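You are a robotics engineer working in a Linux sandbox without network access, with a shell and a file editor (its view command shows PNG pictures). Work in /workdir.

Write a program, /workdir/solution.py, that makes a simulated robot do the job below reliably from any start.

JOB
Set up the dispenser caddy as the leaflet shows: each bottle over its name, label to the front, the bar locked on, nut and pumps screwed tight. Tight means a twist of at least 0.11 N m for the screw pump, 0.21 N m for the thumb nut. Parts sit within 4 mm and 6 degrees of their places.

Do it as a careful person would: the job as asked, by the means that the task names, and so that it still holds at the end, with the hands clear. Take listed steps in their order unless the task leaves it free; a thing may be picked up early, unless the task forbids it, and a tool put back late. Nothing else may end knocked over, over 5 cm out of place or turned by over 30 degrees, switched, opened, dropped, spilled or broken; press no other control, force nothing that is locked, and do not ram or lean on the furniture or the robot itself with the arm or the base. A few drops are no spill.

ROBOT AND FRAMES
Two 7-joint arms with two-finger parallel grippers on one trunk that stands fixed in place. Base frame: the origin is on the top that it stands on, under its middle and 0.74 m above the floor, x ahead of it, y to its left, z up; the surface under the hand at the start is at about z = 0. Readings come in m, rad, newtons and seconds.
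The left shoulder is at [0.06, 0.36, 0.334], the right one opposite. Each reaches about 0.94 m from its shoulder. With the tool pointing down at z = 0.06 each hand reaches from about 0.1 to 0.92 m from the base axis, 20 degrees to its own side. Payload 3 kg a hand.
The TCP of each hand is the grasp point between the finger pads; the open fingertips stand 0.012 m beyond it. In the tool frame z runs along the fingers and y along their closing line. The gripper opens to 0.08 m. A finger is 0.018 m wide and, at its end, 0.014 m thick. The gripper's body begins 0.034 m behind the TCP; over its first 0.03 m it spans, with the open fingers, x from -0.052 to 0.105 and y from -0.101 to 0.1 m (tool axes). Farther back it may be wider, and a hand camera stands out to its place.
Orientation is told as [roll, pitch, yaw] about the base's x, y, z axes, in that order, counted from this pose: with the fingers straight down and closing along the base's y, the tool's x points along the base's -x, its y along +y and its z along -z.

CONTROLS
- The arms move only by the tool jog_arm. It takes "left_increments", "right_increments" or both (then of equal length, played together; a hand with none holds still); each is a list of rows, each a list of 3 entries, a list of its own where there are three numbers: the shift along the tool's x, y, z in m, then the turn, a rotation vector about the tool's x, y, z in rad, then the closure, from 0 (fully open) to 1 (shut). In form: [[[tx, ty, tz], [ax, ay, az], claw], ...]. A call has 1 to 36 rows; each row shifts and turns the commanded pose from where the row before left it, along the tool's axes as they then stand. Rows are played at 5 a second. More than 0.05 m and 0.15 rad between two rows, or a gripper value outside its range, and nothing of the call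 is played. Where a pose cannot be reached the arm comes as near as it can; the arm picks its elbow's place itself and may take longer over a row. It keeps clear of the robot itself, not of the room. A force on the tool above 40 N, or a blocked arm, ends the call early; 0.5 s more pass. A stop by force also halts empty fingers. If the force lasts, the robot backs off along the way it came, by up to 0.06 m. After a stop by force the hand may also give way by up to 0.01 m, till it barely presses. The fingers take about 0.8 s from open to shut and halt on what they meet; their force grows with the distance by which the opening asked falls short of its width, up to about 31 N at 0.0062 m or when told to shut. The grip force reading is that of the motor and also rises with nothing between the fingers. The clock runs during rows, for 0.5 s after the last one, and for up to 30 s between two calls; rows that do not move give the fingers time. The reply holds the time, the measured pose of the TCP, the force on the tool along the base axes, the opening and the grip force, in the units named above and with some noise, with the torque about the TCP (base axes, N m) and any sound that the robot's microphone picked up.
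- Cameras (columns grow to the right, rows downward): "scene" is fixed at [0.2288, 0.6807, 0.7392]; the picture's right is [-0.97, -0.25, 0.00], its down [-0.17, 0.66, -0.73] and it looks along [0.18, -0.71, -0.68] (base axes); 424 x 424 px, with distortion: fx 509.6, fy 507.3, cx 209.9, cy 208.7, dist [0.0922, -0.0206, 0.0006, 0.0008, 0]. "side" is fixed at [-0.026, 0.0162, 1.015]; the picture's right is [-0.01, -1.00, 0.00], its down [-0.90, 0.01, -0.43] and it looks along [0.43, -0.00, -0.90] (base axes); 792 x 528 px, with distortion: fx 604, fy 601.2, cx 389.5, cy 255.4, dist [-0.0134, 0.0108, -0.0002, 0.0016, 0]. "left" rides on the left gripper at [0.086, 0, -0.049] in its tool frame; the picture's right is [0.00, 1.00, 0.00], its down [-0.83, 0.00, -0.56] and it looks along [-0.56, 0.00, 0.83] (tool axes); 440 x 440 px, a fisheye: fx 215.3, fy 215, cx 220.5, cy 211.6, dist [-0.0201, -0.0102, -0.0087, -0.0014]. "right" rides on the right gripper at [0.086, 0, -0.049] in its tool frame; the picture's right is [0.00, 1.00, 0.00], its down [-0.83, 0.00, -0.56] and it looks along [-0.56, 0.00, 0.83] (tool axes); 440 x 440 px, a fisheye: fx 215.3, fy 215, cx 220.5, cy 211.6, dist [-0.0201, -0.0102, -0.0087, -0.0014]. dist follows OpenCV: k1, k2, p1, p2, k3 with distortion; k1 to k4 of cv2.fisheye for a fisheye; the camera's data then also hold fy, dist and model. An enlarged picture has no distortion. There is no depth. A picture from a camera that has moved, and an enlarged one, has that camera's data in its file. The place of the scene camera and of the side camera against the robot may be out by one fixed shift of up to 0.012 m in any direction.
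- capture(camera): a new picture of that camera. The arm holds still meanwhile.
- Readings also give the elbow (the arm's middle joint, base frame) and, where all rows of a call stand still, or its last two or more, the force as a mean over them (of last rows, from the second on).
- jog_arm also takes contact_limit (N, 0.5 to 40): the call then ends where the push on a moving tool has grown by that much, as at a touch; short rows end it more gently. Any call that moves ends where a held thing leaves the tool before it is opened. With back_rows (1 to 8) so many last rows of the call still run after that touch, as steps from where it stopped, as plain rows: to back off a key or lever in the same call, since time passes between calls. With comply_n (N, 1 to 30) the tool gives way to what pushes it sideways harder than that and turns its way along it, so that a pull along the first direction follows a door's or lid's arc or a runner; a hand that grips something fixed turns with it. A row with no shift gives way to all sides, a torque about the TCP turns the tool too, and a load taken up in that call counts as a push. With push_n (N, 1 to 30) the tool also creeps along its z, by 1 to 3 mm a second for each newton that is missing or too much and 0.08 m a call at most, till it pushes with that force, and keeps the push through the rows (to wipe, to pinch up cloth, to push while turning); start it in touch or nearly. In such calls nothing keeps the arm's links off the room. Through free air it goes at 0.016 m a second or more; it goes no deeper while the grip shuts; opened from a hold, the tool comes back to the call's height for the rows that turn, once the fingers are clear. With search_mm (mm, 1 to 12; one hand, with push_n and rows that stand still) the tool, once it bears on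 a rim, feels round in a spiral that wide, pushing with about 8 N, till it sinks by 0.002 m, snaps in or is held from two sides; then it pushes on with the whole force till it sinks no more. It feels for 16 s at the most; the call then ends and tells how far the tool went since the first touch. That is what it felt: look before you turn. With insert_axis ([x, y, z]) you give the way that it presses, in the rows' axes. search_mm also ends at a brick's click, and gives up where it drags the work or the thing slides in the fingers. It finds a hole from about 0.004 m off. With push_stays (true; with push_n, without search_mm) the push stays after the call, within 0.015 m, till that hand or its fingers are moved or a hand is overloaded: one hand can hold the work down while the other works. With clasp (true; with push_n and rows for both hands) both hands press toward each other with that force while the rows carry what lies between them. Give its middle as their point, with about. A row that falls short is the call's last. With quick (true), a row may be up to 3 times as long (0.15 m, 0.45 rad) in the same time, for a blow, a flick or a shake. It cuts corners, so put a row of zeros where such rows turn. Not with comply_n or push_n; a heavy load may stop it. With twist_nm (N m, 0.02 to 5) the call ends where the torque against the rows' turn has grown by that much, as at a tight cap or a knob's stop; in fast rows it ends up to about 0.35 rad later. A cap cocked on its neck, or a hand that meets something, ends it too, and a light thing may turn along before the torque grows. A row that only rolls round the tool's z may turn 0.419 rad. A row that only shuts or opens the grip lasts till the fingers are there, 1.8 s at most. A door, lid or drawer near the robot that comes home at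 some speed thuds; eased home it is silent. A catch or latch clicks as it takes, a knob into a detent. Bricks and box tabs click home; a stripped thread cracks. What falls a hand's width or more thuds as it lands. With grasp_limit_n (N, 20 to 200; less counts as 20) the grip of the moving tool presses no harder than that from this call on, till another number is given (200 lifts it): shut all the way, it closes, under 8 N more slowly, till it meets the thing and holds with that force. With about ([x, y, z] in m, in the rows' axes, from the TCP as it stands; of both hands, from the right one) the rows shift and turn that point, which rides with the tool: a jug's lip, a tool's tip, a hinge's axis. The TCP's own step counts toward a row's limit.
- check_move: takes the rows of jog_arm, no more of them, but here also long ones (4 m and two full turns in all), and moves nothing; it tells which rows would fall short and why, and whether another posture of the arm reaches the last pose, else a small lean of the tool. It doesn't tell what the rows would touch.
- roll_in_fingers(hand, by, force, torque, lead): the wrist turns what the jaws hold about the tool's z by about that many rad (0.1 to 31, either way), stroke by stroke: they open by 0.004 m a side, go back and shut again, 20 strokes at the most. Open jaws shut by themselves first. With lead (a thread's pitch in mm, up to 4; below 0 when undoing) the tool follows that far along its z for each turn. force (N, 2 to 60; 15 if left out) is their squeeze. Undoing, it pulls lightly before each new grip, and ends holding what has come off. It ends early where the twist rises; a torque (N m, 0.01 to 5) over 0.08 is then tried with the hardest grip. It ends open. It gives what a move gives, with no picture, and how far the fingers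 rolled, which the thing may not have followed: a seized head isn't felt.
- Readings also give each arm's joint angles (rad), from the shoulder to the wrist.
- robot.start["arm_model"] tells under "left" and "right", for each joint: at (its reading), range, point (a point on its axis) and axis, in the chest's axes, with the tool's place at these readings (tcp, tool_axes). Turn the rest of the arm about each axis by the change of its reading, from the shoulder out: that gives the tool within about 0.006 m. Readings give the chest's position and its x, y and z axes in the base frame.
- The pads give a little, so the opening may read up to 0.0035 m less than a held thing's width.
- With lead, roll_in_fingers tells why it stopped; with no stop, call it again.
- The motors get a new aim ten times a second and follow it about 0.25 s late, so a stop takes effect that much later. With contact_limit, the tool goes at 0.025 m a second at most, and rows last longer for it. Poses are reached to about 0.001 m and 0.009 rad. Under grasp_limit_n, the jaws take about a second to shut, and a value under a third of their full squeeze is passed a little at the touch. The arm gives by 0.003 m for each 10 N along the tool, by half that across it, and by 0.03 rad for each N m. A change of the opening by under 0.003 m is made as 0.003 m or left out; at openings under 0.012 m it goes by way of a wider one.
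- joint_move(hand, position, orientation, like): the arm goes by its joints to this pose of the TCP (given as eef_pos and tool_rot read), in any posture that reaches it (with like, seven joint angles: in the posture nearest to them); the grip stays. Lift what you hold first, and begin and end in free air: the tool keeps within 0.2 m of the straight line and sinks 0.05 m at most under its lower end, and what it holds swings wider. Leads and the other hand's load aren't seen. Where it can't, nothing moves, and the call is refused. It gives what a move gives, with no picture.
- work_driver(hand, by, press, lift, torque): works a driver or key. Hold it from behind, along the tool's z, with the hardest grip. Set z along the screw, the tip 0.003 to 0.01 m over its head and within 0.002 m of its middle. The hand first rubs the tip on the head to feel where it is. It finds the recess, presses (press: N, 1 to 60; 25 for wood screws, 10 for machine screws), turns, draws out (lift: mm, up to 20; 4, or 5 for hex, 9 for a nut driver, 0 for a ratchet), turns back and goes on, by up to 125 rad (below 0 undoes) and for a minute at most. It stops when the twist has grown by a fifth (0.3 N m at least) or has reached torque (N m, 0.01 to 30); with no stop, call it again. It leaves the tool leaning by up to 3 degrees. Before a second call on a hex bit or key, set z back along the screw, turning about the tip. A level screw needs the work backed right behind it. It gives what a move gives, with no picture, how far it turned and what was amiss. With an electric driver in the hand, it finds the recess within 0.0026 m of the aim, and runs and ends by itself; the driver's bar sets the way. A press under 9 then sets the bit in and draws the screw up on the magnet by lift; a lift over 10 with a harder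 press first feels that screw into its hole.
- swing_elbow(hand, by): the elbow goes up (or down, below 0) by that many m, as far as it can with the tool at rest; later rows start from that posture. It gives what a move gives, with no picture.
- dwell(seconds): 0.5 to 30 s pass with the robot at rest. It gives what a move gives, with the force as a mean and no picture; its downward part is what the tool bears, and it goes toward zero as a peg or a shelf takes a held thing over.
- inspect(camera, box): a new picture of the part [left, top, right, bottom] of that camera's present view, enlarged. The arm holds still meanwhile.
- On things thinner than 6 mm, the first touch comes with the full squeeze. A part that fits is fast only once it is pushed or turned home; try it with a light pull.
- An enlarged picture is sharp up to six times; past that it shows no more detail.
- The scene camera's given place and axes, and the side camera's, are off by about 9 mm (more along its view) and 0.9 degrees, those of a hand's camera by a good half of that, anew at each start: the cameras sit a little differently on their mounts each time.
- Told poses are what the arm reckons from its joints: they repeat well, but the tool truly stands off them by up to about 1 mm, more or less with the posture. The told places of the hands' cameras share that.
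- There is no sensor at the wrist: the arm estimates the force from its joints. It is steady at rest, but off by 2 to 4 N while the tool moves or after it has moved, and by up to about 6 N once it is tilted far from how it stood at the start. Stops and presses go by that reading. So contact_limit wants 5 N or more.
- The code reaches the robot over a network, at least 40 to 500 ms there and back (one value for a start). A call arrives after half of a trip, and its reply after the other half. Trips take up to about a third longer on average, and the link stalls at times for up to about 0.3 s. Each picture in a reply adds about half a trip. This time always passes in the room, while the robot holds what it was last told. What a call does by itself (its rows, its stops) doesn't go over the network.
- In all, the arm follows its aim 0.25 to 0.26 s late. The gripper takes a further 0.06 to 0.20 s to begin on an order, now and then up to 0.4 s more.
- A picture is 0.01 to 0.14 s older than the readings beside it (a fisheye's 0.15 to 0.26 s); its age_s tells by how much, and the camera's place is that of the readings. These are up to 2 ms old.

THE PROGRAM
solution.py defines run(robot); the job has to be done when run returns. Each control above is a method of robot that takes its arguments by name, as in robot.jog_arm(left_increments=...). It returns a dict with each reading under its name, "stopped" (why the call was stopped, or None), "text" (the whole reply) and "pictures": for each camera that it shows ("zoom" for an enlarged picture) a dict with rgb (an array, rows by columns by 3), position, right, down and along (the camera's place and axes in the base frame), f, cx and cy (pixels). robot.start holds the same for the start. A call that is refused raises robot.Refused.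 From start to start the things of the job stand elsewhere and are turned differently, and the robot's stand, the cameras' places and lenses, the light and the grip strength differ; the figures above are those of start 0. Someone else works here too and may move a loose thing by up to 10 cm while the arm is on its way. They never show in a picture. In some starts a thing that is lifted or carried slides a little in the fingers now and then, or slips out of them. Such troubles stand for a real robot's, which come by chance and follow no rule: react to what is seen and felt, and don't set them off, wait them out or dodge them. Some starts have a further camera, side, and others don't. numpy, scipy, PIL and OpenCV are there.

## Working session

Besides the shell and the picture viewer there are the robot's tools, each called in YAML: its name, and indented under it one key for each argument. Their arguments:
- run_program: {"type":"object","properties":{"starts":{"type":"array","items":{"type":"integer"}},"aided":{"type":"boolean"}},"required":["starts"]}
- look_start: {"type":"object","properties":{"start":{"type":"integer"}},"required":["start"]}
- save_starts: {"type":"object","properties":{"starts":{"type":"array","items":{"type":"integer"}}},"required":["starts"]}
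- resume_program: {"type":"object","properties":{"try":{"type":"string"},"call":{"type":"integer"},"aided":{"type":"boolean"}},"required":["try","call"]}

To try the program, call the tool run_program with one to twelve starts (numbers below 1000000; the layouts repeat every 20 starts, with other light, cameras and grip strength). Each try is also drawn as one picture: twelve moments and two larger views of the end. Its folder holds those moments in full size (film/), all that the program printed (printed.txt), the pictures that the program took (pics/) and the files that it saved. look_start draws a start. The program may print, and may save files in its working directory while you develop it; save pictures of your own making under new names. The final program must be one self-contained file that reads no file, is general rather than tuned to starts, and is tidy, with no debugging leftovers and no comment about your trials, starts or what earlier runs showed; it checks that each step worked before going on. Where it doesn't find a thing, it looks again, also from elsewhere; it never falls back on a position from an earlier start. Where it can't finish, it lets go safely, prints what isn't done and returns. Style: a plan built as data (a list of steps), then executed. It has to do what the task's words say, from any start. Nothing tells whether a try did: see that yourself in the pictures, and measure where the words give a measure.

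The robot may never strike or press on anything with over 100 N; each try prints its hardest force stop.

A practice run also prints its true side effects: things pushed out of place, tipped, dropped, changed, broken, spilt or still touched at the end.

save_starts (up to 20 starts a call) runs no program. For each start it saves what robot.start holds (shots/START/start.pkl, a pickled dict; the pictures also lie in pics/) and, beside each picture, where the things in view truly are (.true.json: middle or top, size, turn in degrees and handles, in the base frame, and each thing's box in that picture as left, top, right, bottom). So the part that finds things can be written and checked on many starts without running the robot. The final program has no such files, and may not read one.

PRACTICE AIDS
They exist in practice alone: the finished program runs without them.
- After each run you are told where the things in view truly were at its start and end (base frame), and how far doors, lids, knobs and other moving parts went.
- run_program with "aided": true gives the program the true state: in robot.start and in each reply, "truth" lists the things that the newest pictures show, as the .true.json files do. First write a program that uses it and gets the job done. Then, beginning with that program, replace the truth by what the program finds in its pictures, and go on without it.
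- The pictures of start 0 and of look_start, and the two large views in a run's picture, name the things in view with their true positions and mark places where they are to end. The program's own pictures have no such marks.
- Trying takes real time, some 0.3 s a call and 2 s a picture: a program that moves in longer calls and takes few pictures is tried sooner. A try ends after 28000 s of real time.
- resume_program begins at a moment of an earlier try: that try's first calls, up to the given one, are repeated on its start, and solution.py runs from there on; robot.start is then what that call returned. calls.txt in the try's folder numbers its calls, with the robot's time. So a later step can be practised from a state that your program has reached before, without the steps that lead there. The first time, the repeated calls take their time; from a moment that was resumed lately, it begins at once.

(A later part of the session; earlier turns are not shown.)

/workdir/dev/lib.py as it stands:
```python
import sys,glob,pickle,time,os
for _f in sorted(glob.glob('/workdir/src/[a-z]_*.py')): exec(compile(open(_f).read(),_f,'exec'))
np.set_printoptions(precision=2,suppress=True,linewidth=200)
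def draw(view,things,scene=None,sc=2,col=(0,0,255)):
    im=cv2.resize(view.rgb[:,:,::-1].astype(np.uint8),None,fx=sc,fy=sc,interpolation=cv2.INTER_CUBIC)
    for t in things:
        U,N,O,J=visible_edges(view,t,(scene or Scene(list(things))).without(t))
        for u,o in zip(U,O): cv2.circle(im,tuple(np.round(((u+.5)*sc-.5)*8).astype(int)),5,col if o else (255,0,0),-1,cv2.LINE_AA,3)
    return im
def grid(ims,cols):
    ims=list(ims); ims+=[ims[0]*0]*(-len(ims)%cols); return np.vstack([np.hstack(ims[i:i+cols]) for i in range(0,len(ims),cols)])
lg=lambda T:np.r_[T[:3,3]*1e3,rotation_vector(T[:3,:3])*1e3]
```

```bash
cd /workdir && cat src/f_plan.py
```

```text
# ---------------------------------------------------------- planning moves

SNUG = 0.0015
BACKS = (0, 0.0025, 0.005, 0.0095, 0.018, 0.025)   # how far short of a grip's spot the hand may stay


@dataclass(eq=False)
class Place:
    """Where a part can be put: a pose on another thing or, with no anchor, on the table."""
    offset: np.ndarray
    anchor: Item = None
    stops: tuple = (0.025,)     # heights above it from which the hand takes aim
    slack: float = 0.003        # how much higher the part may come to rest
    mesh: float = 0.0018        # how far apart the tries are where the part does not go in at once
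    aimed: bool = True          # whether it matters just how the part sits in the fingers
    cost: float = 0.0           # how awkward it is to go on from here
    aside: float = 0.0          # how far the hand keeps to the robot's side at the first stop, to see past the part
    thread: float = 0.0         # how far the part is screwed down from here
    turned: float = 0.0         # the angle by which the part that sits here has been screwed in
    first_yaw: float = 0.0      # its yaw on the anchor before that

    @property
    def pose(self):
        return self.anchor.pose @ self.offset if self.anchor else self.offset

    def entrance(self, grasp):
        hand = shifted(self.pose, self.stops[0] * Z) @ grasp
        return hand @ frame(-np.sign(hand[0, 1]) * self.aside * Y)

    def threaded(self, pose):
        """A screw part's pose, set upright and no lower than its thread goes."""
        return standing(np.r_[pose[:2, 3], max(pose[2, 3], self.pose[2, 3] - self.thread)], heading(pose[:3, 0]))

    def holds(self, part):
        """Whether a part sits here; a screwed part may have any yaw, and may have sunk along its thread."""
        if part.pose is None or self.anchor.pose is None:
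            return False
        step = step_between(self.pose, part.pose, part.pose[:3, 3])
        turn = tilt_of(part.pose) if part.sides > 4 else np.linalg.norm(step[3:])
        return np.hypot(*step[:2]) < 0.004 and -0.0035 - self.thread < step[2] < 0.0035 and turn < 0.1


def by_cost(options):
    """Those of some options, each a cost and more, that can be had at all; the cheapest first."""
    return sorted((option for option in options if option[0] < np.inf), key=lambda option: option[0])


def hand_fits(arm, pose, opening, room):
    """How much room the hand has on its way in to a pose, or out of it."""
    return room.clearance(arm, [backed(pose, back) for back in (0, 0.012, 0.025, 0.045, STANDOFF)], opening)


def cramp(gap):
    return max(0.008 - gap, 0) / 0.006 if gap > SNUG else np.inf


def holds_on(part, pose, fineness=1):
    """For each direction from which the hand can come at a part: costs and grasps, the hand's poses in its frame."""
    up, holds = pose[2, :3], []
    level = heading(up) if abs(up[2]) < 0.98 else 0.0
    for sides in {grip.sides for grip in part.grips if fineness > 1 or grip.sides <= part.sides}:
        offers = [(0.3 * rank + 40 * back, grip.spot, back)
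                  for rank, grip in enumerate(part.grips) if grip.sides == sides
                  for back in BACKS if back < 0.01 or part.shape.distance(grip.spot[None]) < 0.003 - back]
        around = level + angles(sides * fineness) if sides > 4 else angles(sides)
        for side, lean in itertools.product(around, angles(24 * fineness)):
            axes = rotation(side * Z) @ rotation(lean * Y) @ DOWN
            holds.append([(cost, backed(frame(spot, axes), back)) for cost, spot, back in offers])
    if part.pinch:
        across = rotation(turn_onto(Y, part.pinch.line))
        for side, lean in itertools.product(angles(2), heading((up @ across)[[2, 0]]) + angles(24 * fineness)):
            grasp = frame(part.pinch.spot, across @ rotation(lean * Y) @ rotation(side * Z) @ DOWN)
            holds.append([(3, backed(grasp, back)) for back in part.pinch.backs])
    return [[(cost + 4 * abs(up @ grasp[:3, 1]), grasp) for cost, grasp in group] for group in holds
            if up @ group[0][1][:3, 2] < -0.55 and abs(up @ group[0][1][:3, 1]) < 0.6]


def cheapest_first(options, refine):
    """Refine options, each a cost and more and the cheapest first, into dearer variants; yields these in that order."""
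    waiting, count = [], itertools.count()
    for option in itertools.chain(options, [(np.inf,)]):
        while waiting and waiting[0][0] <= option[0]:
            yield heapq.heappop(waiting)[2]
        if option[0] == np.inf:
            return
        for variant in refine(*option):
            if variant[0] < np.inf:
                heapq.heappush(waiting, (variant[0], next(count), variant))


def ways_out(part, room):
    """Lists of offsets along which a part comes free of its neighbours, the plainest first."""
    axis = part.pose[:3, 2]
    ways = [[(0.03 - part.shape.low[2]) * axis]] if axis[2] > 0.95 else []
    ways.append([0.04 * Z])
    for distance, direction in itertools.product((0.02, 0.045, 0.075, 0.11), [axis, -axis, *map(compass, angles(12))]):
        slide = 0.003 * Z + distance * direction
        if slide[2] > 0:
            ways.append([0.003 * Z, slide, slide + 0.04 * Z])
    allowed = min(room.gap(part), 0) - 0.0015
    for way in ways:
        poses = along_path([shifted(part.pose, offset) for offset in [0 * Z] + way + [way[-1] + 0.1 * Z]], 0.005, 1)
        if all(room.gap(Thing(part.shape, pose)) > allowed for pose in poses):
            yield way


def ways_along(part, arms, room, reach):
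    """Shifts along the table, up to some reach, that leave a part easier to take; the best first."""
    grasps = [grasp for group in holds_on(part, part.pose) for _, grasp in group[3::4]]
    grasps = grasps[::len(grasps) // 60 + 1]

    def ease(shift):
        hands = [(arm, shifted(part.pose, shift) @ grasp, part.opening(grasp)) for arm in arms for grasp in grasps]
        return sum(np.clip(room.clearance(arm, [hand, backed(hand, 0.04)], opening), 0, 0.01) / (1 + strain)
                   for arm, hand, opening in hands if (strain := arm.strain(hand)) < np.inf)

    def is_free(shift):
        moved = Thing(part.shape, shifted(part.pose, shift))
        return room.gap(moved) > allowed and room.scene.on_table(moved.corners, 0.04).all()

    allowed, present, rated = min(room.gap(part), 0.003) - 0.002, ease(0 * Z), []
    for direction in heading(part.pose[:3, 0] if abs(part.pose[2, 2]) > 0.5 else part.pose[:3, 2]) + angles(32):
        free = list(itertools.takewhile(is_free, np.outer(np.arange(0.008, reach, 0.008), compass(direction))))
        rated += [((present - ease(shift)) / (0.12 + np.linalg.norm(shift)), shift) for shift in free[:0:-6]]
    return [shift for cost, shift in by_cost(rated) if cost < 0]


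def touches_on(part):
    """Spots all over the top of a part, with the hand's pose and opening as both fingertips or one rest on them."""
    skin = apply(part.pose, part.shape.skin)
    top = skin[skin[:, 2] > skin[:, 2].max() - 0.001]
    spots = [top[np.linalg.norm(top - top.mean(0), axis=1).argmin()]]
    for _ in range(8):
        apart = np.linalg.norm(top[:, None] - spots, axis=2).min(1)
        if apart.max() > 0.02:
            spots.append(top[apart.argmax()])
    spots = [spot + 0.005 * unit(spots[0] - spot) for spot in spots]
    for yaw, lean, side in itertools.product(angles(24), np.linspace(-1, 1, 11), (0, -1, 1)):
        axes = rotation(yaw * Z) @ rotation(lean * Y) @ DOWN
        tip = axes @ (-0.009 * np.sign(round(axes[2, 0], 3)), side * (FULL_OPENING / 2 + 0.007), 0.012)
        for spot in spots:
            yield spot, frame(spot - tip, axes), abs(side) * FULL_OPENING


def way_to_place(arm, part, grasp, start, place, room):
    """The hand's route with a part to the entrance of a place, or None where it does not fit."""
    hand, entrance = place.pose @ grasp, place.entrance(grasp)
    gap = room.clearance(arm, between(hand, entrance, 0.015, 1), part.width(grasp))
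    if min(gap, hand_fits(arm, hand, part.opening(grasp), room)) > SNUG and arm.posture(backed(hand)) is not None:
        return arm.route(start, entrance, room, part.width(grasp), Thing(part.shape, inverse(grasp)))
    return None


class Picks:
    """The ways of taking a part out of a scene that holds everything else; each arm comes with a cost."""

    def __init__(self, part, scene, arms, fineness=1):
        self.part, self.rest, self.room = part, Room(scene), Room(replace(scene, members=scene.members + [part]))
        self.holds = holds_on(part, part.pose, fineness)
        self.ways = list(itertools.islice(ways_out(part, self.rest), 5))
        hands = [part.pose @ group[0][1] for group in self.holds]
        self.starts = by_cost((cost + arm.strain(hand) + 2 * part.tried(arm, hand), arm, i)
                              for arm, cost in arms.items() for i, hand in enumerate(hands))
        self.leaving, self.in_reach = lru_cache(None)(self.leaving), lru_cache(None)(self.in_reach)

    def leaving(self, arm, i, k):
        """How cramped a hold is, and the way out with it, or None."""
        grasp = self.holds[i][k][1]
        hand = self.part.pose @ grasp
        cost = cramp(hand_fits(arm, hand, self.part.opening(grasp), self.room))
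        for way in self.ways if cost < np.inf and arm.posture(hand) is not None else ():
            poses = along_path([shifted(hand, offset) for offset in [0 * Z] + way], 0.012, 1)
            if self.rest.clearance(arm, poses, self.part.width(grasp)) > SNUG:
                return cost, way
        return np.inf, None

    def in_reach(self, arm, i, k):
        grasp = self.holds[i][k][1]
        return bool(arm.route(PARKING[arm.side], backed(self.part.pose @ grasp), self.room, self.part.opening(grasp)))

    def destinations(self, places, cost, arm, i):
        if any(self.leaving(arm, i, k)[1] for k in range(len(self.holds[i]))):
            for place in places:
                yield cost + arm.strain(place.pose @ self.holds[i][0][1]) + place.cost, arm, i, place

    def variants(self, cost, arm, i, place):
        found = []
        for k, (extra, grasp) in enumerate(self.holds[i]):
            tight, way = self.leaving(arm, i, k)
            if way:
                tight += cramp(hand_fits(arm, place.pose @ grasp, self.part.opening(grasp), self.rest))
                found.append((cost + extra + tight, arm, i, k, way, place))
                if tight == 0:
                    break
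        return by_cost(found)[:2]

    def towards(self, places):
        """Arm, grasp, way out and place for bringing the part to one of some places, the best first."""
        options = cheapest_first(cheapest_first(self.starts, partial(self.destinations, places)), self.variants)
        options = (option for option in options if self.in_reach(*option[1:4]))
        for _, arm, i, k, way, place in itertools.islice(options, 40):
            grasp = self.holds[i][k][1]
            if way_to_place(arm, self.part, grasp, shifted(self.part.pose @ grasp, way[-1]), place, self.rest):
                yield arm, grasp, way, place


def free_spots(room):
    """For each arm, the three spots of the table within easy reach that have the most room around them."""
    low = room.points[room.points[:, 2] < 0.2, :2]
    for shoulder in SHOULDERS.values():
        spots = np.array([shoulder * (1, 1, 0) + reach * compass(bearing)
                          for reach in np.arange(0.3, 0.56, 0.03) for bearing in np.arange(-1.5, 1.55, 0.1)])
        spots = spots[room.scene.on_table(spots, 0.1)]
        merits = np.array([min(np.linalg.norm(low - spot[:2], axis=1).min(), room.wall_gap(spot[None]) - 0.06, 0.16)
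                           - 0.05 * np.linalg.norm(spot[:2] - (0.35, 0.7 * shoulder[1])) for spot in spots])
        for _ in range(3):
            best = spots[merits.argmax()]
            merits -= np.linalg.norm(spots - best, axis=1) < 0.12
            yield best


def places_as_held(part, grasp, room):
    """Places on the table that keep the hand upright, however the part lies in it."""
    for spot, yaw in itertools.product(free_spots(room), angles(8)):
        pose = frame(spot, rotation(yaw * Z) @ DOWN) @ inverse(grasp)
        yield Place(shifted(pose, max(-lowest(part.shape, pose), 0.018) * Z), slack=0.02, aimed=False)


def rated_places(part, places, onward, room):
    """The places that have room for a part, each with the cost of the best of some onward holds there."""
    grasps = np.reshape([grasp for _, _, grasp in onward], (-1, 4, 4))

    def onward_cost(place):
        hands = place.pose @ grasps
        level = np.flatnonzero((np.abs(hands[:, 2, 1]) < 0.3) & (hands[:, 2, 2] < -0.55))
        for cost, i in by_cost((onward[i][0] + onward[i][1].strain(hands[i]), i) for i in level)[:6]:
            poses = [hands[i], backed(hands[i]), shifted(backed(hands[i]), 0.05 * Z)]
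            if cost < 30 and room.clearance(onward[i][1], poses, part.opening(grasps[i])) > 0.004:
                return cost
        return 30

    return [replace(place, cost=place.cost + onward_cost(place)) for place in places
            if place.anchor or np.isclose(place.pose[2, 3], REST_TOP) or room.gap(Thing(part.shape, place.pose)) > 0.03]


def final_holds(part, arms, room, leans):
    """Cost, arm and grasp of the best ways of holding a part at its goals, with a lean in some range."""
    options = [(arm.strain(goal.pose @ grasp), arm, grasp, goal.pose @ grasp) for goal in part.goals for arm in arms
               for grasp in (group[:4][-1][1] for group in holds_on(part, goal.pose))
               if leans[0] < HALF - tilt_of(grasp) < leans[1]]
    options = ((cost + cramp(hand_fits(arm, hand, part.opening(grasp), room)), arm, grasp)
               for cost, arm, grasp, hand in by_cost(options) if arm.posture(backed(hand)) is not None)
    return list(itertools.islice((option for option in options if option[0] < np.inf), 60))


def viewpoints(centre):
    """Cost, eye and the hand's poses that put its camera there with a point in view."""
    for azimuth, slant, distance in itertools.product(angles(16), (0.5, 0.8), (0.22, 0.3, 0.4)):
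        eye = centre + distance * (np.sin(slant) * compass(azimuth) + np.cos(slant) * Z)
        for dip, skew in ((0, 0), (-0.3, 0), (0.3, 0), (0, -0.6), (0, 0.6)):
            axes = rotation((azimuth + HALF + skew) * Z) @ rotation((CAMERA_SLANT - slant + dip) * Y) @ DOWN
            yield 5 * distance + abs(dip) + abs(skew), tuple(eye), frame(eye - axes @ CAMERA, axes)


def marks_on(item):
    """Points of an item that are worth seeing, with the directions that they face."""
    if item.sides == 4:
        return map(np.array, zip(*[(grid[i, j], outward) for grid, outward in label_faces(item)
                                   for i in (0, -1) for j in (0, -1)]))
    outward = np.array([compass(angle) for angle in angles(16)])
    return apply(item.pose, item.spot) + 0.012 * outward, outward
```

```bash
cd /workdir && cat src/e_arm.py
```

```text
# ------------------------------------------------------------------- arms

STEADY, EASY, SLOW, GENTLE = (0.025, 0.14), (0.005, 0.095), (0.005, 0.05), (0.001, 0.02)    # length and angle of a row
FULL_OPENING = 0.08
LIGHTEST, HARDEST = 20, 200     # limits of the grip
STANDOFF = 0.07     # how far from a part the hand stands ready
ROOMY = 0.02        # the gap to be kept while the arm swings
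SIDESTEPS = [0 * Z] + [0.06 * compass(angle) for angle in angles(6)]
OVERHANG = 0.08     # how far the arm may go beyond the right side of the table
PARKING = {'left': frame((0.32, 0.56, 0.52), DOWN), 'right': frame((0.36, -0.36, 0.56), DOWN)}
CROSSING = frame((0.33, 0, 0.33), DOWN)
FLANKS = np.array([(0, -0.08, -0.06), (0, 0.08, -0.06)])    # points of a hand that keep away from the other arm's foot
LEVERS = np.array([0.4, 0.4, 0.3, 0.3, 0.1, 0.15, 0.1])     # about how far each joint moves the hand per radian


class Trouble(Exception):
    """Something did not go as it should."""


def backed(pose, distance=STANDOFF):
    return pose @ frame(-distance * Z)


def line_of(points, count=5):
    """Points spread along the lines that join some points."""
    return np.vstack([np.linspace(a, b, count) for a, b in zip(points, points[1:])])


class Room:
    """What a moving arm has to keep clear of: things, walls and the other arm where that is parked."""

    def __init__(self, scene):
        self.scene = scene
        self.points = np.vstack([apply(thing.pose, thing.shape.skin) for thing in scene.things])
        self.squares = np.sum(self.points ** 2, 1)
        self.complete = all(thing.pose is not None for thing in scene.members if isinstance(thing, Item))

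    def around(self, centre, radius):
        return self.points[self.points @ (2 * centre) - self.squares > centre @ centre - radius ** 2]

    def gap(self, thing):
        """How far a thing is from other things and the walls, up to 0.04."""
        shape = thing.shape
        local = apply(inverse(thing.pose), self.around(thing.middle, shape.radius + 0.04))
        near = local[((local < shape.low - 0.04) | (local > shape.high + 0.04)) @ np.ones(3) == 0]
        return min(shape.distance(near).min() if len(near) else 1, 0.04, self.wall_gap(thing.corners))

    def wall_gap(self, points):
        return min(points[:, 1].min() - self.scene.right + OVERHANG, self.scene.back - points[:, 0].max())

    def arm_gap(self, arm, pose):
        wrist, elbow = arm.joints(pose)
        along = elbow - wrist
        offsets = self.around(wrist + 0.35 * along, 0.25) - wrist
        offsets -= np.clip(offsets @ along / (along @ along), 0, 0.7)[:, None] * along
        apart = np.linalg.norm(arm.skeleton(pose)[:, None] - arm.other.parked_skeleton, axis=2).min()
        nearest = min(np.linalg.norm(offsets, axis=1).min(initial=1), wrist[2], self.wall_gap(np.array([wrist, elbow])))
        flanks = apply(pose, FLANKS)
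        from_foot = np.hypot(*(flanks - arm.other.shoulder).T[:2]) - np.interp(flanks[:, 2], (0.1, 0.15), (0.16, 0.185))
        return min(nearest - 0.07, 0.4 * (apart - 0.212), from_foot.min())

    def clearance(self, arm, poses, opening, load=None, hopeless=0.0):
        """The least gap on a way of the hand; a load is a thing with its pose in the tool's frame."""
        least = 0.04
        for pose in poses:
            hand = hand_at(pose, opening)
            least = min(least, self.gap(hand), self.arm_gap(arm, pose), 4 * hand.corners[:, 2].min())
            if load:
                carried = Thing(load.shape, pose @ load.pose)
                least = min(least, self.gap(carried), carried.corners[:, 2].min())
            if least < hopeless:
                break
        return least


class Linkage:
    """The joints of an arm, from the shoulder to the wrist."""

    def __init__(self, model, chest):
        self.points, self.axes = np.add(model['point'], chest), unit(np.array(model['axis']))
        self.zero, (self.low, self.high) = np.array(model['at']), np.transpose(model['range'])
        self.sense = np.sign(self.axes[0, 2])
        tool_axes = Rotation.from_matrix(np.transpose(model['tool_axes'])).as_matrix()
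        self.tool = frame(np.add(model['tcp'], chest), tool_axes)

    def forward(self, posture):
        """The tool's pose, and a point and the axis of each joint."""
        pose, points, axes = frame(), [], []
        for point, axis, turn in zip(self.points, self.axes, posture - self.zero):
            points.append(apply(pose, point))
            axes.append(pose[:3, :3] @ axis)
            pose = nudged(pose, np.r_[0, 0, 0, turn * axes[-1]], points[-1])
        return pose @ self.tool, np.array(points), np.array(axes)

    def solve(self, pose, posture):
        """The posture near a given one that reaches a pose with the elbow up, or None."""
        upright = np.array([0, 0, 1, 0, 0.16, 0, 0])
        for _ in range(20):
            tool, points, axes = self.forward(posture)
            miss = step_between(tool, pose, tool[:3, 3]) * np.repeat((300, 60), 3)
            jacobian = np.c_[300 * np.cross(axes, tool[:3, 3] - points), 60 * axes]
            step = np.linalg.solve(jacobian @ jacobian.T + np.diag(upright + 0.05), jacobian @ miss - upright * posture)
            posture = np.clip(posture + step / max(1, 2 * np.abs(step).max()), self.low + 0.06, self.high - 0.06)
            if np.abs(step).max() < 0.01 and np.linalg.norm(miss) < 0.5:
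                return posture if abs(posture[2]) < 0.5 else None
        return None


class Rig:
    """The robot with its newest readings."""

    def __init__(self, robot):
        self.robot, self.readings = robot, dict(robot.start)
        self.arms = {side: Arm(self, side) for side in SHOULDERS}

    def call(self, control, **arguments):
        try:
            reply = getattr(self.robot, control)(**arguments)
        except self.robot.Refused as refusal:
            raise Trouble(f'{control} was refused: {refusal}') from refusal
        self.readings.update(reply)
        return reply


class Arm:
    def __init__(self, rig, side):
        self.rig, self.side, self.shoulder, self.camera = rig, side, SHOULDERS[side], Camera()
        self.closure = float(np.clip(1 - self.opening / FULL_OPENING, 0, 1))
        self.linkage = Linkage(rig.readings['arm_model'][side], rig.readings['chest position'])
        self.held = self.grasp = self.held_width = None

    def reading(self, name):
        return np.array(self.rig.readings[f'{self.side}_{name}'], float)

    @property
    def pose(self):
        return frame(self.reading('eef_pos'), Rotation.from_euler('xyz', self.reading('tool_rot')).as_matrix() @ DOWN)

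    @property
    def opening(self):
        return float(self.reading('gripper_width'))

    @property
    def load(self):
        return self.held and Thing(self.held.shape, inverse(self.grasp))

    @property
    def other(self):
        return next(arm for arm in self.rig.arms.values() if arm is not self)

    @cached_property
    def parked_skeleton(self):
        return self.skeleton(PARKING[self.side])

    def twist(self, pose):
        """How far the wrist is turned from the middle of its range."""
        axes = rotation(-heading(pose[:3, 3] - self.shoulder) * Z) @ pose[:3, :3] @ DOWN
        return wrap(self.linkage.sense * heading(rotation(turn_onto(axes[:, 2], Z)) @ axes[:, 0]) - TURN / 8)

    def posture(self, pose):
        bearing = self.linkage.sense * heading(pose[:3, 3] - self.shoulder)
        return self.linkage.solve(pose, np.array([bearing, 0, 0, 2.2, 0, 1, -self.twist(pose) - TURN / 8]))

    def joints(self, pose, elbow=None):
        """About where the wrist and the elbow are at a pose."""
        axis = pose[:3, 2]
        flange = pose[:3, 3] - 0.2104 * axis
        outward = compass(heading(flange - self.shoulder)) + 0.3 * Z if elbow is None else flange - elbow
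        wrist = flange - 0.088 * unit(outward - (outward @ axis) * axis)
        span, direction = np.linalg.norm(wrist - self.shoulder), unit(wrist - self.shoulder)
        along = (span ** 2 + 0.3266 ** 2 - 0.3928 ** 2) / (2 * span)
        rise = np.sqrt(max(0.3266 ** 2 - along ** 2, 0)) * unit(Z - direction[2] * direction)
        return wrist, self.shoulder + along * direction + rise

    def skeleton(self, pose):
        wrist, elbow = self.joints(pose)
        return line_of([self.shoulder, elbow, wrist, apply(pose, -0.2 * Z), apply(pose, -0.06 * Z)])

    def strain(self, pose):
        """How awkward a pose is for this arm; infinite where it is out of reach."""
        wrist, twist, lean = self.joints(pose)[0], abs(self.twist(pose)), HALF - tilt_of(pose)
        span, apart = (np.linalg.norm(wrist - self.shoulder * (1, sign, 1)) for sign in (1, -1))
        if twist > 2.6 or lean > 1.05 or not 0.18 < span < 0.715:
            return np.inf
        excess = (twist - 1.9) / 0.6, (0.31 - span) / 0.06, (span - 0.6) / 0.08, (0.48 - apart) / 0.12
        return sum(max(value, 0) ** 2 for value in excess) + 2 * lean ** 2 + 0.5 * span

    def body(self):
        elbow = self.reading('elbow')
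        wrist = self.joints(self.pose, elbow)[0]
        return [hand_at(self.pose, self.opening), limb(self.shoulder, elbow, 0.085), limb(elbow, wrist, 0.075)]

    def perch(self, pose, height, room, opening, load):
        """A pose at a height, with room all round, that is a straight line away; or None."""
        needed = min(0.003, room.clearance(self, [pose], opening) - 0.002)
        for aside in SIDESTEPS:
            top = shifted(pose, max(height - pose[2, 3], 0) * Z + aside)
            line = between(pose, top, 0.02, 1)[::-1]
            if (room.clearance(self, [top], opening, load) > ROOMY
                    and room.clearance(self, line, opening, load if aside.any() else None, needed) > needed
                    and all(self.posture(pose) is not None for pose in line[::3]
                            if pose is line[0] or separation(pose, self.pose)[0] > 0.04)):
                return top
        return None

    def route(self, start, goal, room, opening, load=None):
        """The lowest clear way, or None: straight to a first pose, by the joints to the last but one, straight on."""
        for height in (0, 0.08, 0.13, 0.17) * room.complete + (0.21, 0.26, 0.31, 0.37, 0.44):
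            last = self.perch(goal, height, room, opening, load)
            first = last is not None and self.perch(start, height, room, opening, load)
            if not np.ndim(first):
                continue
            midway = self.linkage.forward((self.posture(first) + self.posture(last)) / 2)[0]
            outward = 0.08 * compass(heading(midway[:3, 3] - self.shoulder))
            for detour in ([], [shifted(midway, outward)], [shifted(midway, -outward)]):
                postures = [self.posture(pose) for pose in [first, *detour, last]]
                poses = (self.linkage.forward(posture)[0] for a, b in zip(postures, postures[1:])
                         for posture in np.linspace(a, b, int(np.abs(b - a) @ LEVERS / 0.03) + 2))
                if all(map(np.ndim, postures)) and room.clearance(self, poses, opening, load, ROOMY) > ROOMY:
                    return [first, *detour, last, goal]
        return None

    def travel(self, route):
        self.go(route[:1])
        posture = self.posture(route[0])
        if np.abs(self.reading('joint angles') - posture).max() > 0.25:
            self.swing(route[0], posture)
        for stop in route[1:-1]:
            last, posture = posture, self.posture(stop)
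            for halt in np.linspace(last, posture, int(np.abs(posture - last)[:6].max() / 0.7) + 2)[1:-1]:
                self.swing(self.linkage.forward(halt)[0], halt)
            self.swing(stop, posture)
        self.go(route[-1:])

    def swing(self, pose, posture):
        """Go to a pose by the joints or, where the robot will not, by rows along the same way."""
        orientation = Rotation.from_matrix(pose[:3, :3] @ DOWN).as_euler('xyz')
        try:
            stopped = self.rig.call('joint_move', hand=self.side, position=pose[:3, 3].tolist(),
                                    orientation=orientation.tolist(), like=posture.tolist())['stopped']
        except Trouble:
            way = np.linspace(self.reading('joint angles'), posture, 8)[1:-1]
            stopped = self.move([self.linkage.forward(halt)[0] for halt in way] + [pose], STEADY)
        self.follow_load()
        if stopped:
            raise Trouble(f'the {self.side} arm was stopped: {stopped}')

    def rows(self, poses):
        steps = [inverse(a) @ b for a, b in zip([self.pose] + poses, poses)]
        rows = [[step[:3, 3].round(6).tolist(), rotation_vector(step[:3, :3]).round(6).tolist(), self.closure]
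                for step in steps]
        return {f'{self.side}_increments': rows}

    def reaches(self, *poses):
        verdicts = (self.rig.call('check_move', **self.rows([pose]))['text'] for pose in poses)
        return (all(self.posture(pose) is not None for pose in poses)
                and all('every row is in reach' in text or 'another posture' in text for text in verdicts))

    def move(self, path, pace, **limits):
        """Follow a path; returns why the robot stopped on the way, or None."""
        setbacks = 0
        while path:
            poses = along_path([self.pose] + path, *pace)
            now, path = poses[:36], poses[36:]
            stopped = self.rig.call('jog_arm', **self.rows(now), **limits)['stopped']
            self.follow_load()
            if stopped:
                return stopped
            misses = [np.dot(separation(self.pose, pose), (1, 0.15)) for pose in now]
            if misses[-1] > 0.012:
                setbacks, path = setbacks + 1, now[np.argmin(misses):] + path
                if setbacks > 3:
                    raise Trouble(f'the {self.side} arm cannot get there')
        return None

    def go(self, path, pace=STEADY, **limits):
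        if len(path) == 1 and np.dot(separation(self.pose, path[0]), (1, 0.1)) < 0.002:
            return
        stopped = self.move(path, pace, **limits)
        if stopped:
            raise Trouble(f'the {self.side} arm was stopped: {stopped}')

    def trim(self, pose):
        """Take up what the last move has left over."""
        for _ in range(2):
            if np.dot(separation(self.pose, pose), (1, 0.08)) > 0.0006:
                self.go([pose, pose], SLOW)

    def follow_load(self):
        if self.held:
            item, item.pose = self.held, self.pose @ inverse(self.grasp)
            if abs(self.opening - self.held_width) > 0.006 or self.opening < 0.0007:
                self.held = item.pose = None
                raise Trouble(f'the {item.name} has slipped')

    def grip(self, opening, force=HARDEST):
        self.closure = float(1 - opening / FULL_OPENING)
        self.rig.call('jog_arm', **self.rows([self.pose]), grasp_limit_n=force)
        self.rig.call('dwell', seconds=0.6)

    def open(self):
        if self.closure and not self.held:
            self.grip(FULL_OPENING)

    def take(self, part, grasp, force=HARDEST):
        """Go in to a part from where the hand stands ready, and shut the fingers on it."""
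        hand = part.pose @ grasp
        if not self.move([backed(hand, STANDOFF - 0.005), backed(hand, 0.01), hand], SLOW, contact_limit=12):
            self.trim(hand)
        if separation(self.pose, hand)[0] > 0.003:
            raise Trouble(f'the fingers met something on their way to the {part.name}')
        self.grip(0, force)
        if abs(self.opening - part.width(grasp)) > 0.004:
            raise Trouble(f'the fingers did not close on the {part.name}')
        self.held, self.grasp, self.held_width = part, inverse(part.pose) @ self.pose, self.opening

    def turn(self, sweep, pitch, pace, **limits):
        """Turn what the fingers hold along its thread, pressing lightly; returns why the robot stopped, or None."""
        start = self.pose @ frame(0.0008 * Z)
        helix = [start @ standing(angle * pitch / TURN * Z, angle) for angle in np.linspace(0, sweep, 3)]
        return self.move(helix, pace, **limits)

    def draw(self, hand, shift):
        """Go in from where the hand stands ready, press the fingertips on what is there and draw it along."""
        if not self.move([backed(hand, 0.008)], SLOW, contact_limit=10):
            self.move([backed(hand, -0.006)], GENTLE, contact_limit=7)
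        self.move([backed(self.pose, -0.002)], GENTLE)
        self.go([shifted(self.pose, shift)], SLOW, push_n=8)
        self.go([backed(self.pose)], SLOW)

    def let_go(self):
        room, self.held = self.held.grip(self.grasp).room if self.held else FINGER_ROOM, None
        if self.closure == 1:
            self.grip(min(self.opening + room, FULL_OPENING))
        clear = backed(self.pose)
        if self.move([clear], SLOW, contact_limit=12):
            self.pull_free()
            self.go([clear], SLOW, contact_limit=12)

    def pull_free(self):
        """Get a finger out of the ribs of a part by a light, steady pull."""
        for lift in (0.014, 0.006, 0.005, 0.005, 0.005):
            self.go([backed(self.pose, lift)], SLOW)
            self.rig.call('dwell', seconds=15)
            if self.reading('contact_force')[2] > -7:
                return
        raise Trouble(f'a finger of the {self.side} hand is caught')

    def abandon(self):
        """Lower what is in the fingers onto whatever is under it, and let go."""
        if self.closure == 1:
            self.held = None
            self.move([shifted(self.pose, -self.pose[2, 3] * Z)], SLOW, contact_limit=7)
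            self.let_go()

    def look(self, points=None):
        """A view of the hand's camera, with the part around some points enlarged."""
        self.rig.call('dwell', seconds=0.6)
        self.follow_load()
        picture = self.rig.call('capture', camera=self.side)['pictures'][self.side]
        view = View(picture, self.camera, [thing for arm in self.rig.arms.values() for thing in arm.body()])
        if points is not None:
            pixels = np.clip(view.project(points), 0, view.size)
            half = int(np.clip(np.ptp(pixels, axis=0).max() / 2 + 12, 37, 150))
            centre = np.clip((pixels.min(0) + pixels.max(0)) / 2, half, view.size - half).astype(int)
            zoom = self.rig.call('inspect', camera=self.side, box=np.r_[centre - half, centre + half].tolist())
            view.detail = View(zoom['pictures']['zoom'], self.camera, view.screens)
        return view
```

```bash
cd /workdir/dev && cat /tmp/s1.txt /tmp/s2.txt | cut -c1-330; pgrep -af sim.py; cat sim.py | head -80
```

```text
13 OK 32s calls 410 wall 0.14 sham:l30>cadd30 cond:r30>cadd30 body:r15>cadd15 bar:r15>cadd15 nut:r15>cadd15rrrrrrrrrrrrrrr pump:r0>cadd0rrrrr pump:r0>cadd0rrrrr pump:r0>cadd0rrrrr
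1 OK 68s calls 470 wall 0.10 sham:l45>TABLE45 sham:l15>cadd15 cond:l45>cadd45 body:l0>cadd0 [1.5] bar:l0>cadd0 nut:l0>cadd0lllllllllllllll pump:l15>cadd15lllll pump:l0>cadd0lllll pump:r30/TUBE>TABLE16 pump:r45>pump45 pump:r0>cadd0rrrrr
2 OK 113s calls 500 wall 0.09 sham:l45>cadd45 cond:l45(66s)>TABLE45 cond:l30>TABLE60 cond:l0>cadd0 body:r15>cadd15 bar:r0>cadd0 nut:l0>cadd0lllllllllllllll pump:r15>cadd15rllll pump:r0>cadd0rrrrr pump:r30>pump60 pump:r0>cadd0rrrrr
3 OK 51s calls 459 wall 0.12 sham:l30>TABLE30 sham:l15>cadd15 cond:r15>cadd15 body:l15>cadd15 bar:l15>cadd15 nut:l15>cadd15lllllllllllllll pump:l15>cadd15lllll pump:l0>cadd0lllll pump:r30>pump60 pump:r0>cadd0rrrrr
4 OK 60s calls 470 wall 0.09 sham:l45>TABLE45 sham:l15>cadd15 cond:r15>cadd15 body:l15>cadd15 bar:r15>cadd15 nut:r15>cadd15rrrrrrrrrrrrrrr pump:r15>cadd15rrrrr pump:r15>cadd15rllll [2.0] pump:r30/LEN>TABLE30 pump:r45>cadd45rrrrr
10 OK 55s calls 501 wall 0.01 sham:l15>cadd15 cond:r30>cadd30 body:l15>cadd15 bar:r0>TABLE0 bar:r0>cadd0 nut:l30>cadd30rrrrrrrrrrrrrrr pump:r15>cadd15rrrrr pump:r0>cadd0lllll pump:r45>pump45 pump:r0>cadd0lllll
11 OK 42s calls 467 wall 0.10 sham:l30>cadd30 cond:l45>TABLE45 cond:l0>cadd0 body:l30>cadd30 [1.5] bar:r0>cadd0 nut:l15>cadd15lllllllllllllll pump:r15>cadd15rllll pump:r15>cadd15rllll pump:r45>pump45 pump:r15>cadd15rrrrr
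12 OK 33s calls 425 wall 0.15 sham:l15>cadd15 [1.7] cond:l30>cadd30 body:l15>cadd15 bar:r0>cadd0 nut:l15>cadd15lllllllllllllll pump:r15>cadd15rrrrr pump:r0>cadd0rrrrr pump:r0>cadd0rrrrr
14 OK 46s calls 439 wall 0.08 sham:l0>cadd0 cond:l30>cadd30 body:l0>cadd0 bar:l0>cadd0 nut:l15>cadd15lllllllllllllll pump:r15>cadd15rllll pump:r15>cadd15rrrrr [1.5] pump:r15/LEN>TABLE15 pump:r45>cadd45rrrrr
5 OK 38s calls 418 wall 0.10 sham:l0>cadd0 cond:l30>cadd30 body:l0>cadd0 bar:l15>cadd15 nut:l0>cadd0lllllllllllllll pump:l0>cadd0lllll pump:l0>cadd0lllll pump:r45>cadd45rllll
6 OK 55s calls 463 wall 0.06 sham:r30>cadd30 cond:l30>cadd30 body:l0>cadd0 bar:l0>cadd0 nut:l15>cadd15lllllllllllllll pump:r15>cadd15rllll pump:r15>cadd15rrrrr pump:r15(15s)>TABLE20 pump:r45>pump45 pump:r15>cadd15rrrrr
7 OK 45s calls 459 wall 0.13 sham:l45>cadd45 cond:r15>cadd15 body:r0>cadd0 bar:l15>cadd15 nut:r45>cadd45rrrrrrrrrrrrrrr pump:r45>cadd45rllll pump:r45>cadd45rrrrr [2.6] pump:r30/TUBE>TABLE30 pump:r45>cadd45rrrrr
8 OK 40s calls 440 wall 0.07 sham:l15>cadd15 cond:l15>cadd15 body:l0>cadd0 bar:l0>cadd0 nut:r30>cadd30rrrrrrrrrrrrrrr pump:r0>cadd0rrrrr pump:r0>cadd0rrrrr pump:r45>pump45 pump:r0>cadd0rrrrr
9 OK 29s calls 419 wall 0.12 sham:l30>cadd30 cond:r15>cadd15 body:r15>cadd15 bar:r15>cadd15 nut:l15>cadd15lllllllllllllll pump:r15>cadd15rrrrr pump:r15>cadd15rrrrr pump:r15>cadd15rrrrr
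15 OK 36s calls 432 wall 0.06 sham:l30>cadd30 cond:r15>cadd15 body:r0>cadd0 bar:r0>cadd0 [1.9] nut:r15>cadd15rrrrrrrrrrrrrrr pump:r15>cadd15rllll pump:r0>cadd0rllll pump:r45>cadd45rrrrr
16 OK 74s calls 477 wall 0.11 sham:l45>cadd45 cond:l30>cadd30 body:l0>cadd0 [1.5] bar:l0>TABLE0 bar:l0>cadd0 nut:l15>cadd15lllllllllllllll pump:r15>cadd15rrrrr pump:r15>cadd15rrrrr [2.0] pump:r30(28s)/LEN>TABLE44 pump:r45>pump45 pump:r0>cadd0lllll
17 OK 40s calls 445 wall 0.05 sham:l45>TABLE45 sham:l0>cadd0 cond:l45>cadd45 body:l15>cadd15 bar:l15>cadd15 nut:l15>cadd15lllllllllllllll pump:r15>cadd15rllll pump:l0>cadd0lllll pump:r45>cadd45rllll
18 OK 29s calls 422 wall 0.06 sham:l0>cadd0 cond:r15>cadd15 body:l0>cadd0 bar:l0>cadd0 nut:r15>cadd15rrrrrrrrrrrrrrr pump:r0>cadd0rrrrr pump:r0>cadd0rrrrr pump:r0>cadd0rrrrr
19 OK 58s calls 429 wall 0.09 sham:l30>cadd30 cond:r15>cadd15 body:l0>cadd0 bar:l0>cadd0 FINE nut:l15>cadd15lllllllllllllll pump:r15>cadd15rllll pump:r15>cadd15rrrrr pump:r45>cadd45rrrrr
"""kinematic stand-in: sim.py [-m] starts"""
import sys; sys.path.insert(0,"/workdir/dev")
exec(open("/workdir/dev/lib.py").read()); from t8 import layout
RIGHT={0:-.602,2:-.602,4:-.558,7:-.718,8:-.682,10:-.502,14:-.594,15:-.606,16:-.61,17:-.566,19:-.642,13:-.606}
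class Fake:
    class Refused(Exception): pass
    def __init__(s,n):
        s.start=pickle.load(open(f'/workdir/shots/{n}/start.pkl','rb')); s.calls=0
    def set(s,side,pose,q=None):
        a=s.job.rig.arms[side]; q=a.posture(pose) if q is None else q; s.calls+=1
        r={'stopped':None,'text':'',f'{side}_eef_pos':pose[:3,3],f'{side}_tool_rot':Rotation.from_matrix(pose[:3,:3]@DOWN).as_euler('xyz')}
        if q is None: 0 and print('   !no IK',side,pose[:3,3])
        else:
            r[f'{side}_joint angles']=q; P=a.linkage.forward(q)[1]; r[f'{side}_elbow']=P[3]
            s.miny=min(getattr(s,'miny',1),P[2:5,1].min()-s.job.scene.right)
        return r
    def jog_arm(s,left_increments=None,right_increments=None,**k):
        side='left' if left_increments else 'right'; a=s.job.rig.arms[side]; pose=a.pose
        for t,w,c in left_increments or right_increments: pose=pose@frame(t,rotation(w))
        r=s.set(side,pose); w=(1-c)*.08
        if c==1: w=a.held_width if a.held else s.target
        r[f'{side}_gripper_width']=w; r['stopped']='torque' if 'twist_nm' in k and s.job.nut.goals[0].turned>37.9 else None; return r
    def joint_move(s,hand,position,orientation,like): return s.set(hand,frame(position,Rotation.from_euler('xyz',orientation).as_matrix()@DOWN),np.array(like))
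    def check_move(s,**k): return dict(text='every row is in reach')
    def dwell(s,**k): return dict(stopped=None)
    def roll_in_fingers(s,hand,**k):
        p=s.job.rig.arms[hand].pose; p[2,3]=.1185; return dict(s.set(hand,p),text='rose to the torque')
class V:
    def __init__(s,a): s.eye=apply(a.pose,CAMERA); s.detail=None
swivelled=lambda t,*a:t.pose
Arm.look=lambda a,p=None:V(a)
read_label=lambda *a:True
calibrate=lambda *a:0
Scene.find_sides=lambda *a:None
class J(Job):
    def take_stock(j,views,items,slack,anew=None):
        for it in items:
            if it.pose is None: it.pose=j.truth[it]
        if j.rest.pose is None: j.rest.pose=j.rest0
    def refit(j,*a,**k): pass
    def approach(j,arm,part,grasp):
        j.rig.robot.target=part.width(grasp); return Job.approach(j,arm,part,grasp)
    def check_all(j): j.views_of(j.caddy,2,j.arms); j.leave()
    def watch(j,part,view):
        part.pose[2,3]=max(part.pose[2,3],.108 if part.name=='pump' else .104); o=inverse(j.caddy.pose)@part.pose
        if part.name=='pump' and part.goals[0].turned>12.7: o=o@spin(.5*Z)
        return o
    def plan_stroke(j,*a):
        r=Job.plan_stroke(j,*a); j.log[-1]+=r[0].side[0]; return r
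    def plan_pick(j,part,f=1):
        if f>1: j.log.append('FINE')
        t=time.time(); r=Job.plan_pick(j,part,f)
        if not r: return
        gp=hand_fits(r[0],part.pose@r[1],part.opening(r[1]),Room(j.scene)); j.log+=[f'[{gp*1e3:.1f}]']*int(gp<.003); j.log.append(f"{part.name[:4]}:{r[0].side[0]}{np.degrees(HALF-tilt_of(part.pose@r[1])):.0f}"+(f'({time.time()-t:.0f}s)' if time.time()-t>15 else '')+('/slide' if len(r[2])>1 else '')+('/LEN' if part.grip(r[1]) is part.pinch else '/TUBE' if r[1][2,3]<-.015 else '/NECK' if part.sides==4 and part.grip(r[1]).round else '')); return r
    def draw_out(j,part):
        p=part.pose; j.rig.robot.target=0; t=time.time(); Job.draw_out(j,part); j.log.append(f'DRAW{np.linalg.norm(p[:3,3]-part.pose[:3,3])*100:.0f}({time.time()-t:.0f}s)')
    def set_down(j,arm,place):
        r=Job.set_down(j,arm,place); j.placed=(arm.held,place.pose); j.log[-1]+='>'+(place.anchor.name[:4] if place.anchor else 'TABLE')+f"{np.degrees(HALF-tilt_of(arm.pose)):.0f}"; return r
    def deliver(j,*a):
        Job.deliver(j,*a); it,P=j.placed; it.pose=P
        if it is j.nut and -.5<P[2,2]<-.1: it.pose=frame(P[:3,3]*(1,1,0)+.0148*Z,rotation(turn_onto(P[:3,2],P[:3,2]*(1,1,0)))@P[:3,:3])
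def setup(n,seed=0,move=False):
    rng=np.random.default_rng(n+100*seed); rb=Fake(n); j=J(rb); rb.job=j; j.log=[]; T=layout(n); j.truth={}; j.scene.right=RIGHT.get(n,-.58); j.scene.left=.65
    names={'dispenser caddy':[j.caddy],'pump stand':[j.stand],'leaflet':[j.leaflet],'locking bar':[j.bar],'thumb nut':[j.nut],'screw pump':list(j.pumps),**{k+' bottle':[b] for k,b in j.bottles.items()}}; lie=[]
    for t in T:
        if names.get(t['name']):
            it=names[t['name']].pop()
            if t['tilt']>20: lie.append((it,t)); continue
            P=standing(0*Z,np.radians(t['yaw'])); it.pose=shifted(P,np.array(t['centre'])-apply(P,it.shape.middle))
            if abs(it.pose[2,3])<.0011: it.pose[2,3]=0
    if j.nut.pose is None: j.nut.pose=frame((.26,-.2,0))
    for it in names['screw pump']: lie.append((it,dict(centre=[.3,-.35,0])))
    j.rest.pose=j.rest0=j.bar.pose@frame((.005,0,-REST_TOP))
    for it,t in lie:
        room=Room(j.scene)
        for k in range(300):
            if t['centre'][2]>.018 and t['centre'][2]<.03:
                rest=lying(it.shape,PUMP_ROLL*float(os.environ.get('SG',-1))); z=np.array([.33,-.944,0]); P=standing(0*Z,heading(z)-heading(rest[:3,2]))@rest; it.pose=shifted(P,(np.array(t['centre'])+rng.normal(size=3)*k*.0001-apply(P,(it.shape.low+it.shape.high)/2))*(1,1,0)+.008*Z)
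                if room.gap(it)>-.001: break
                continue
```

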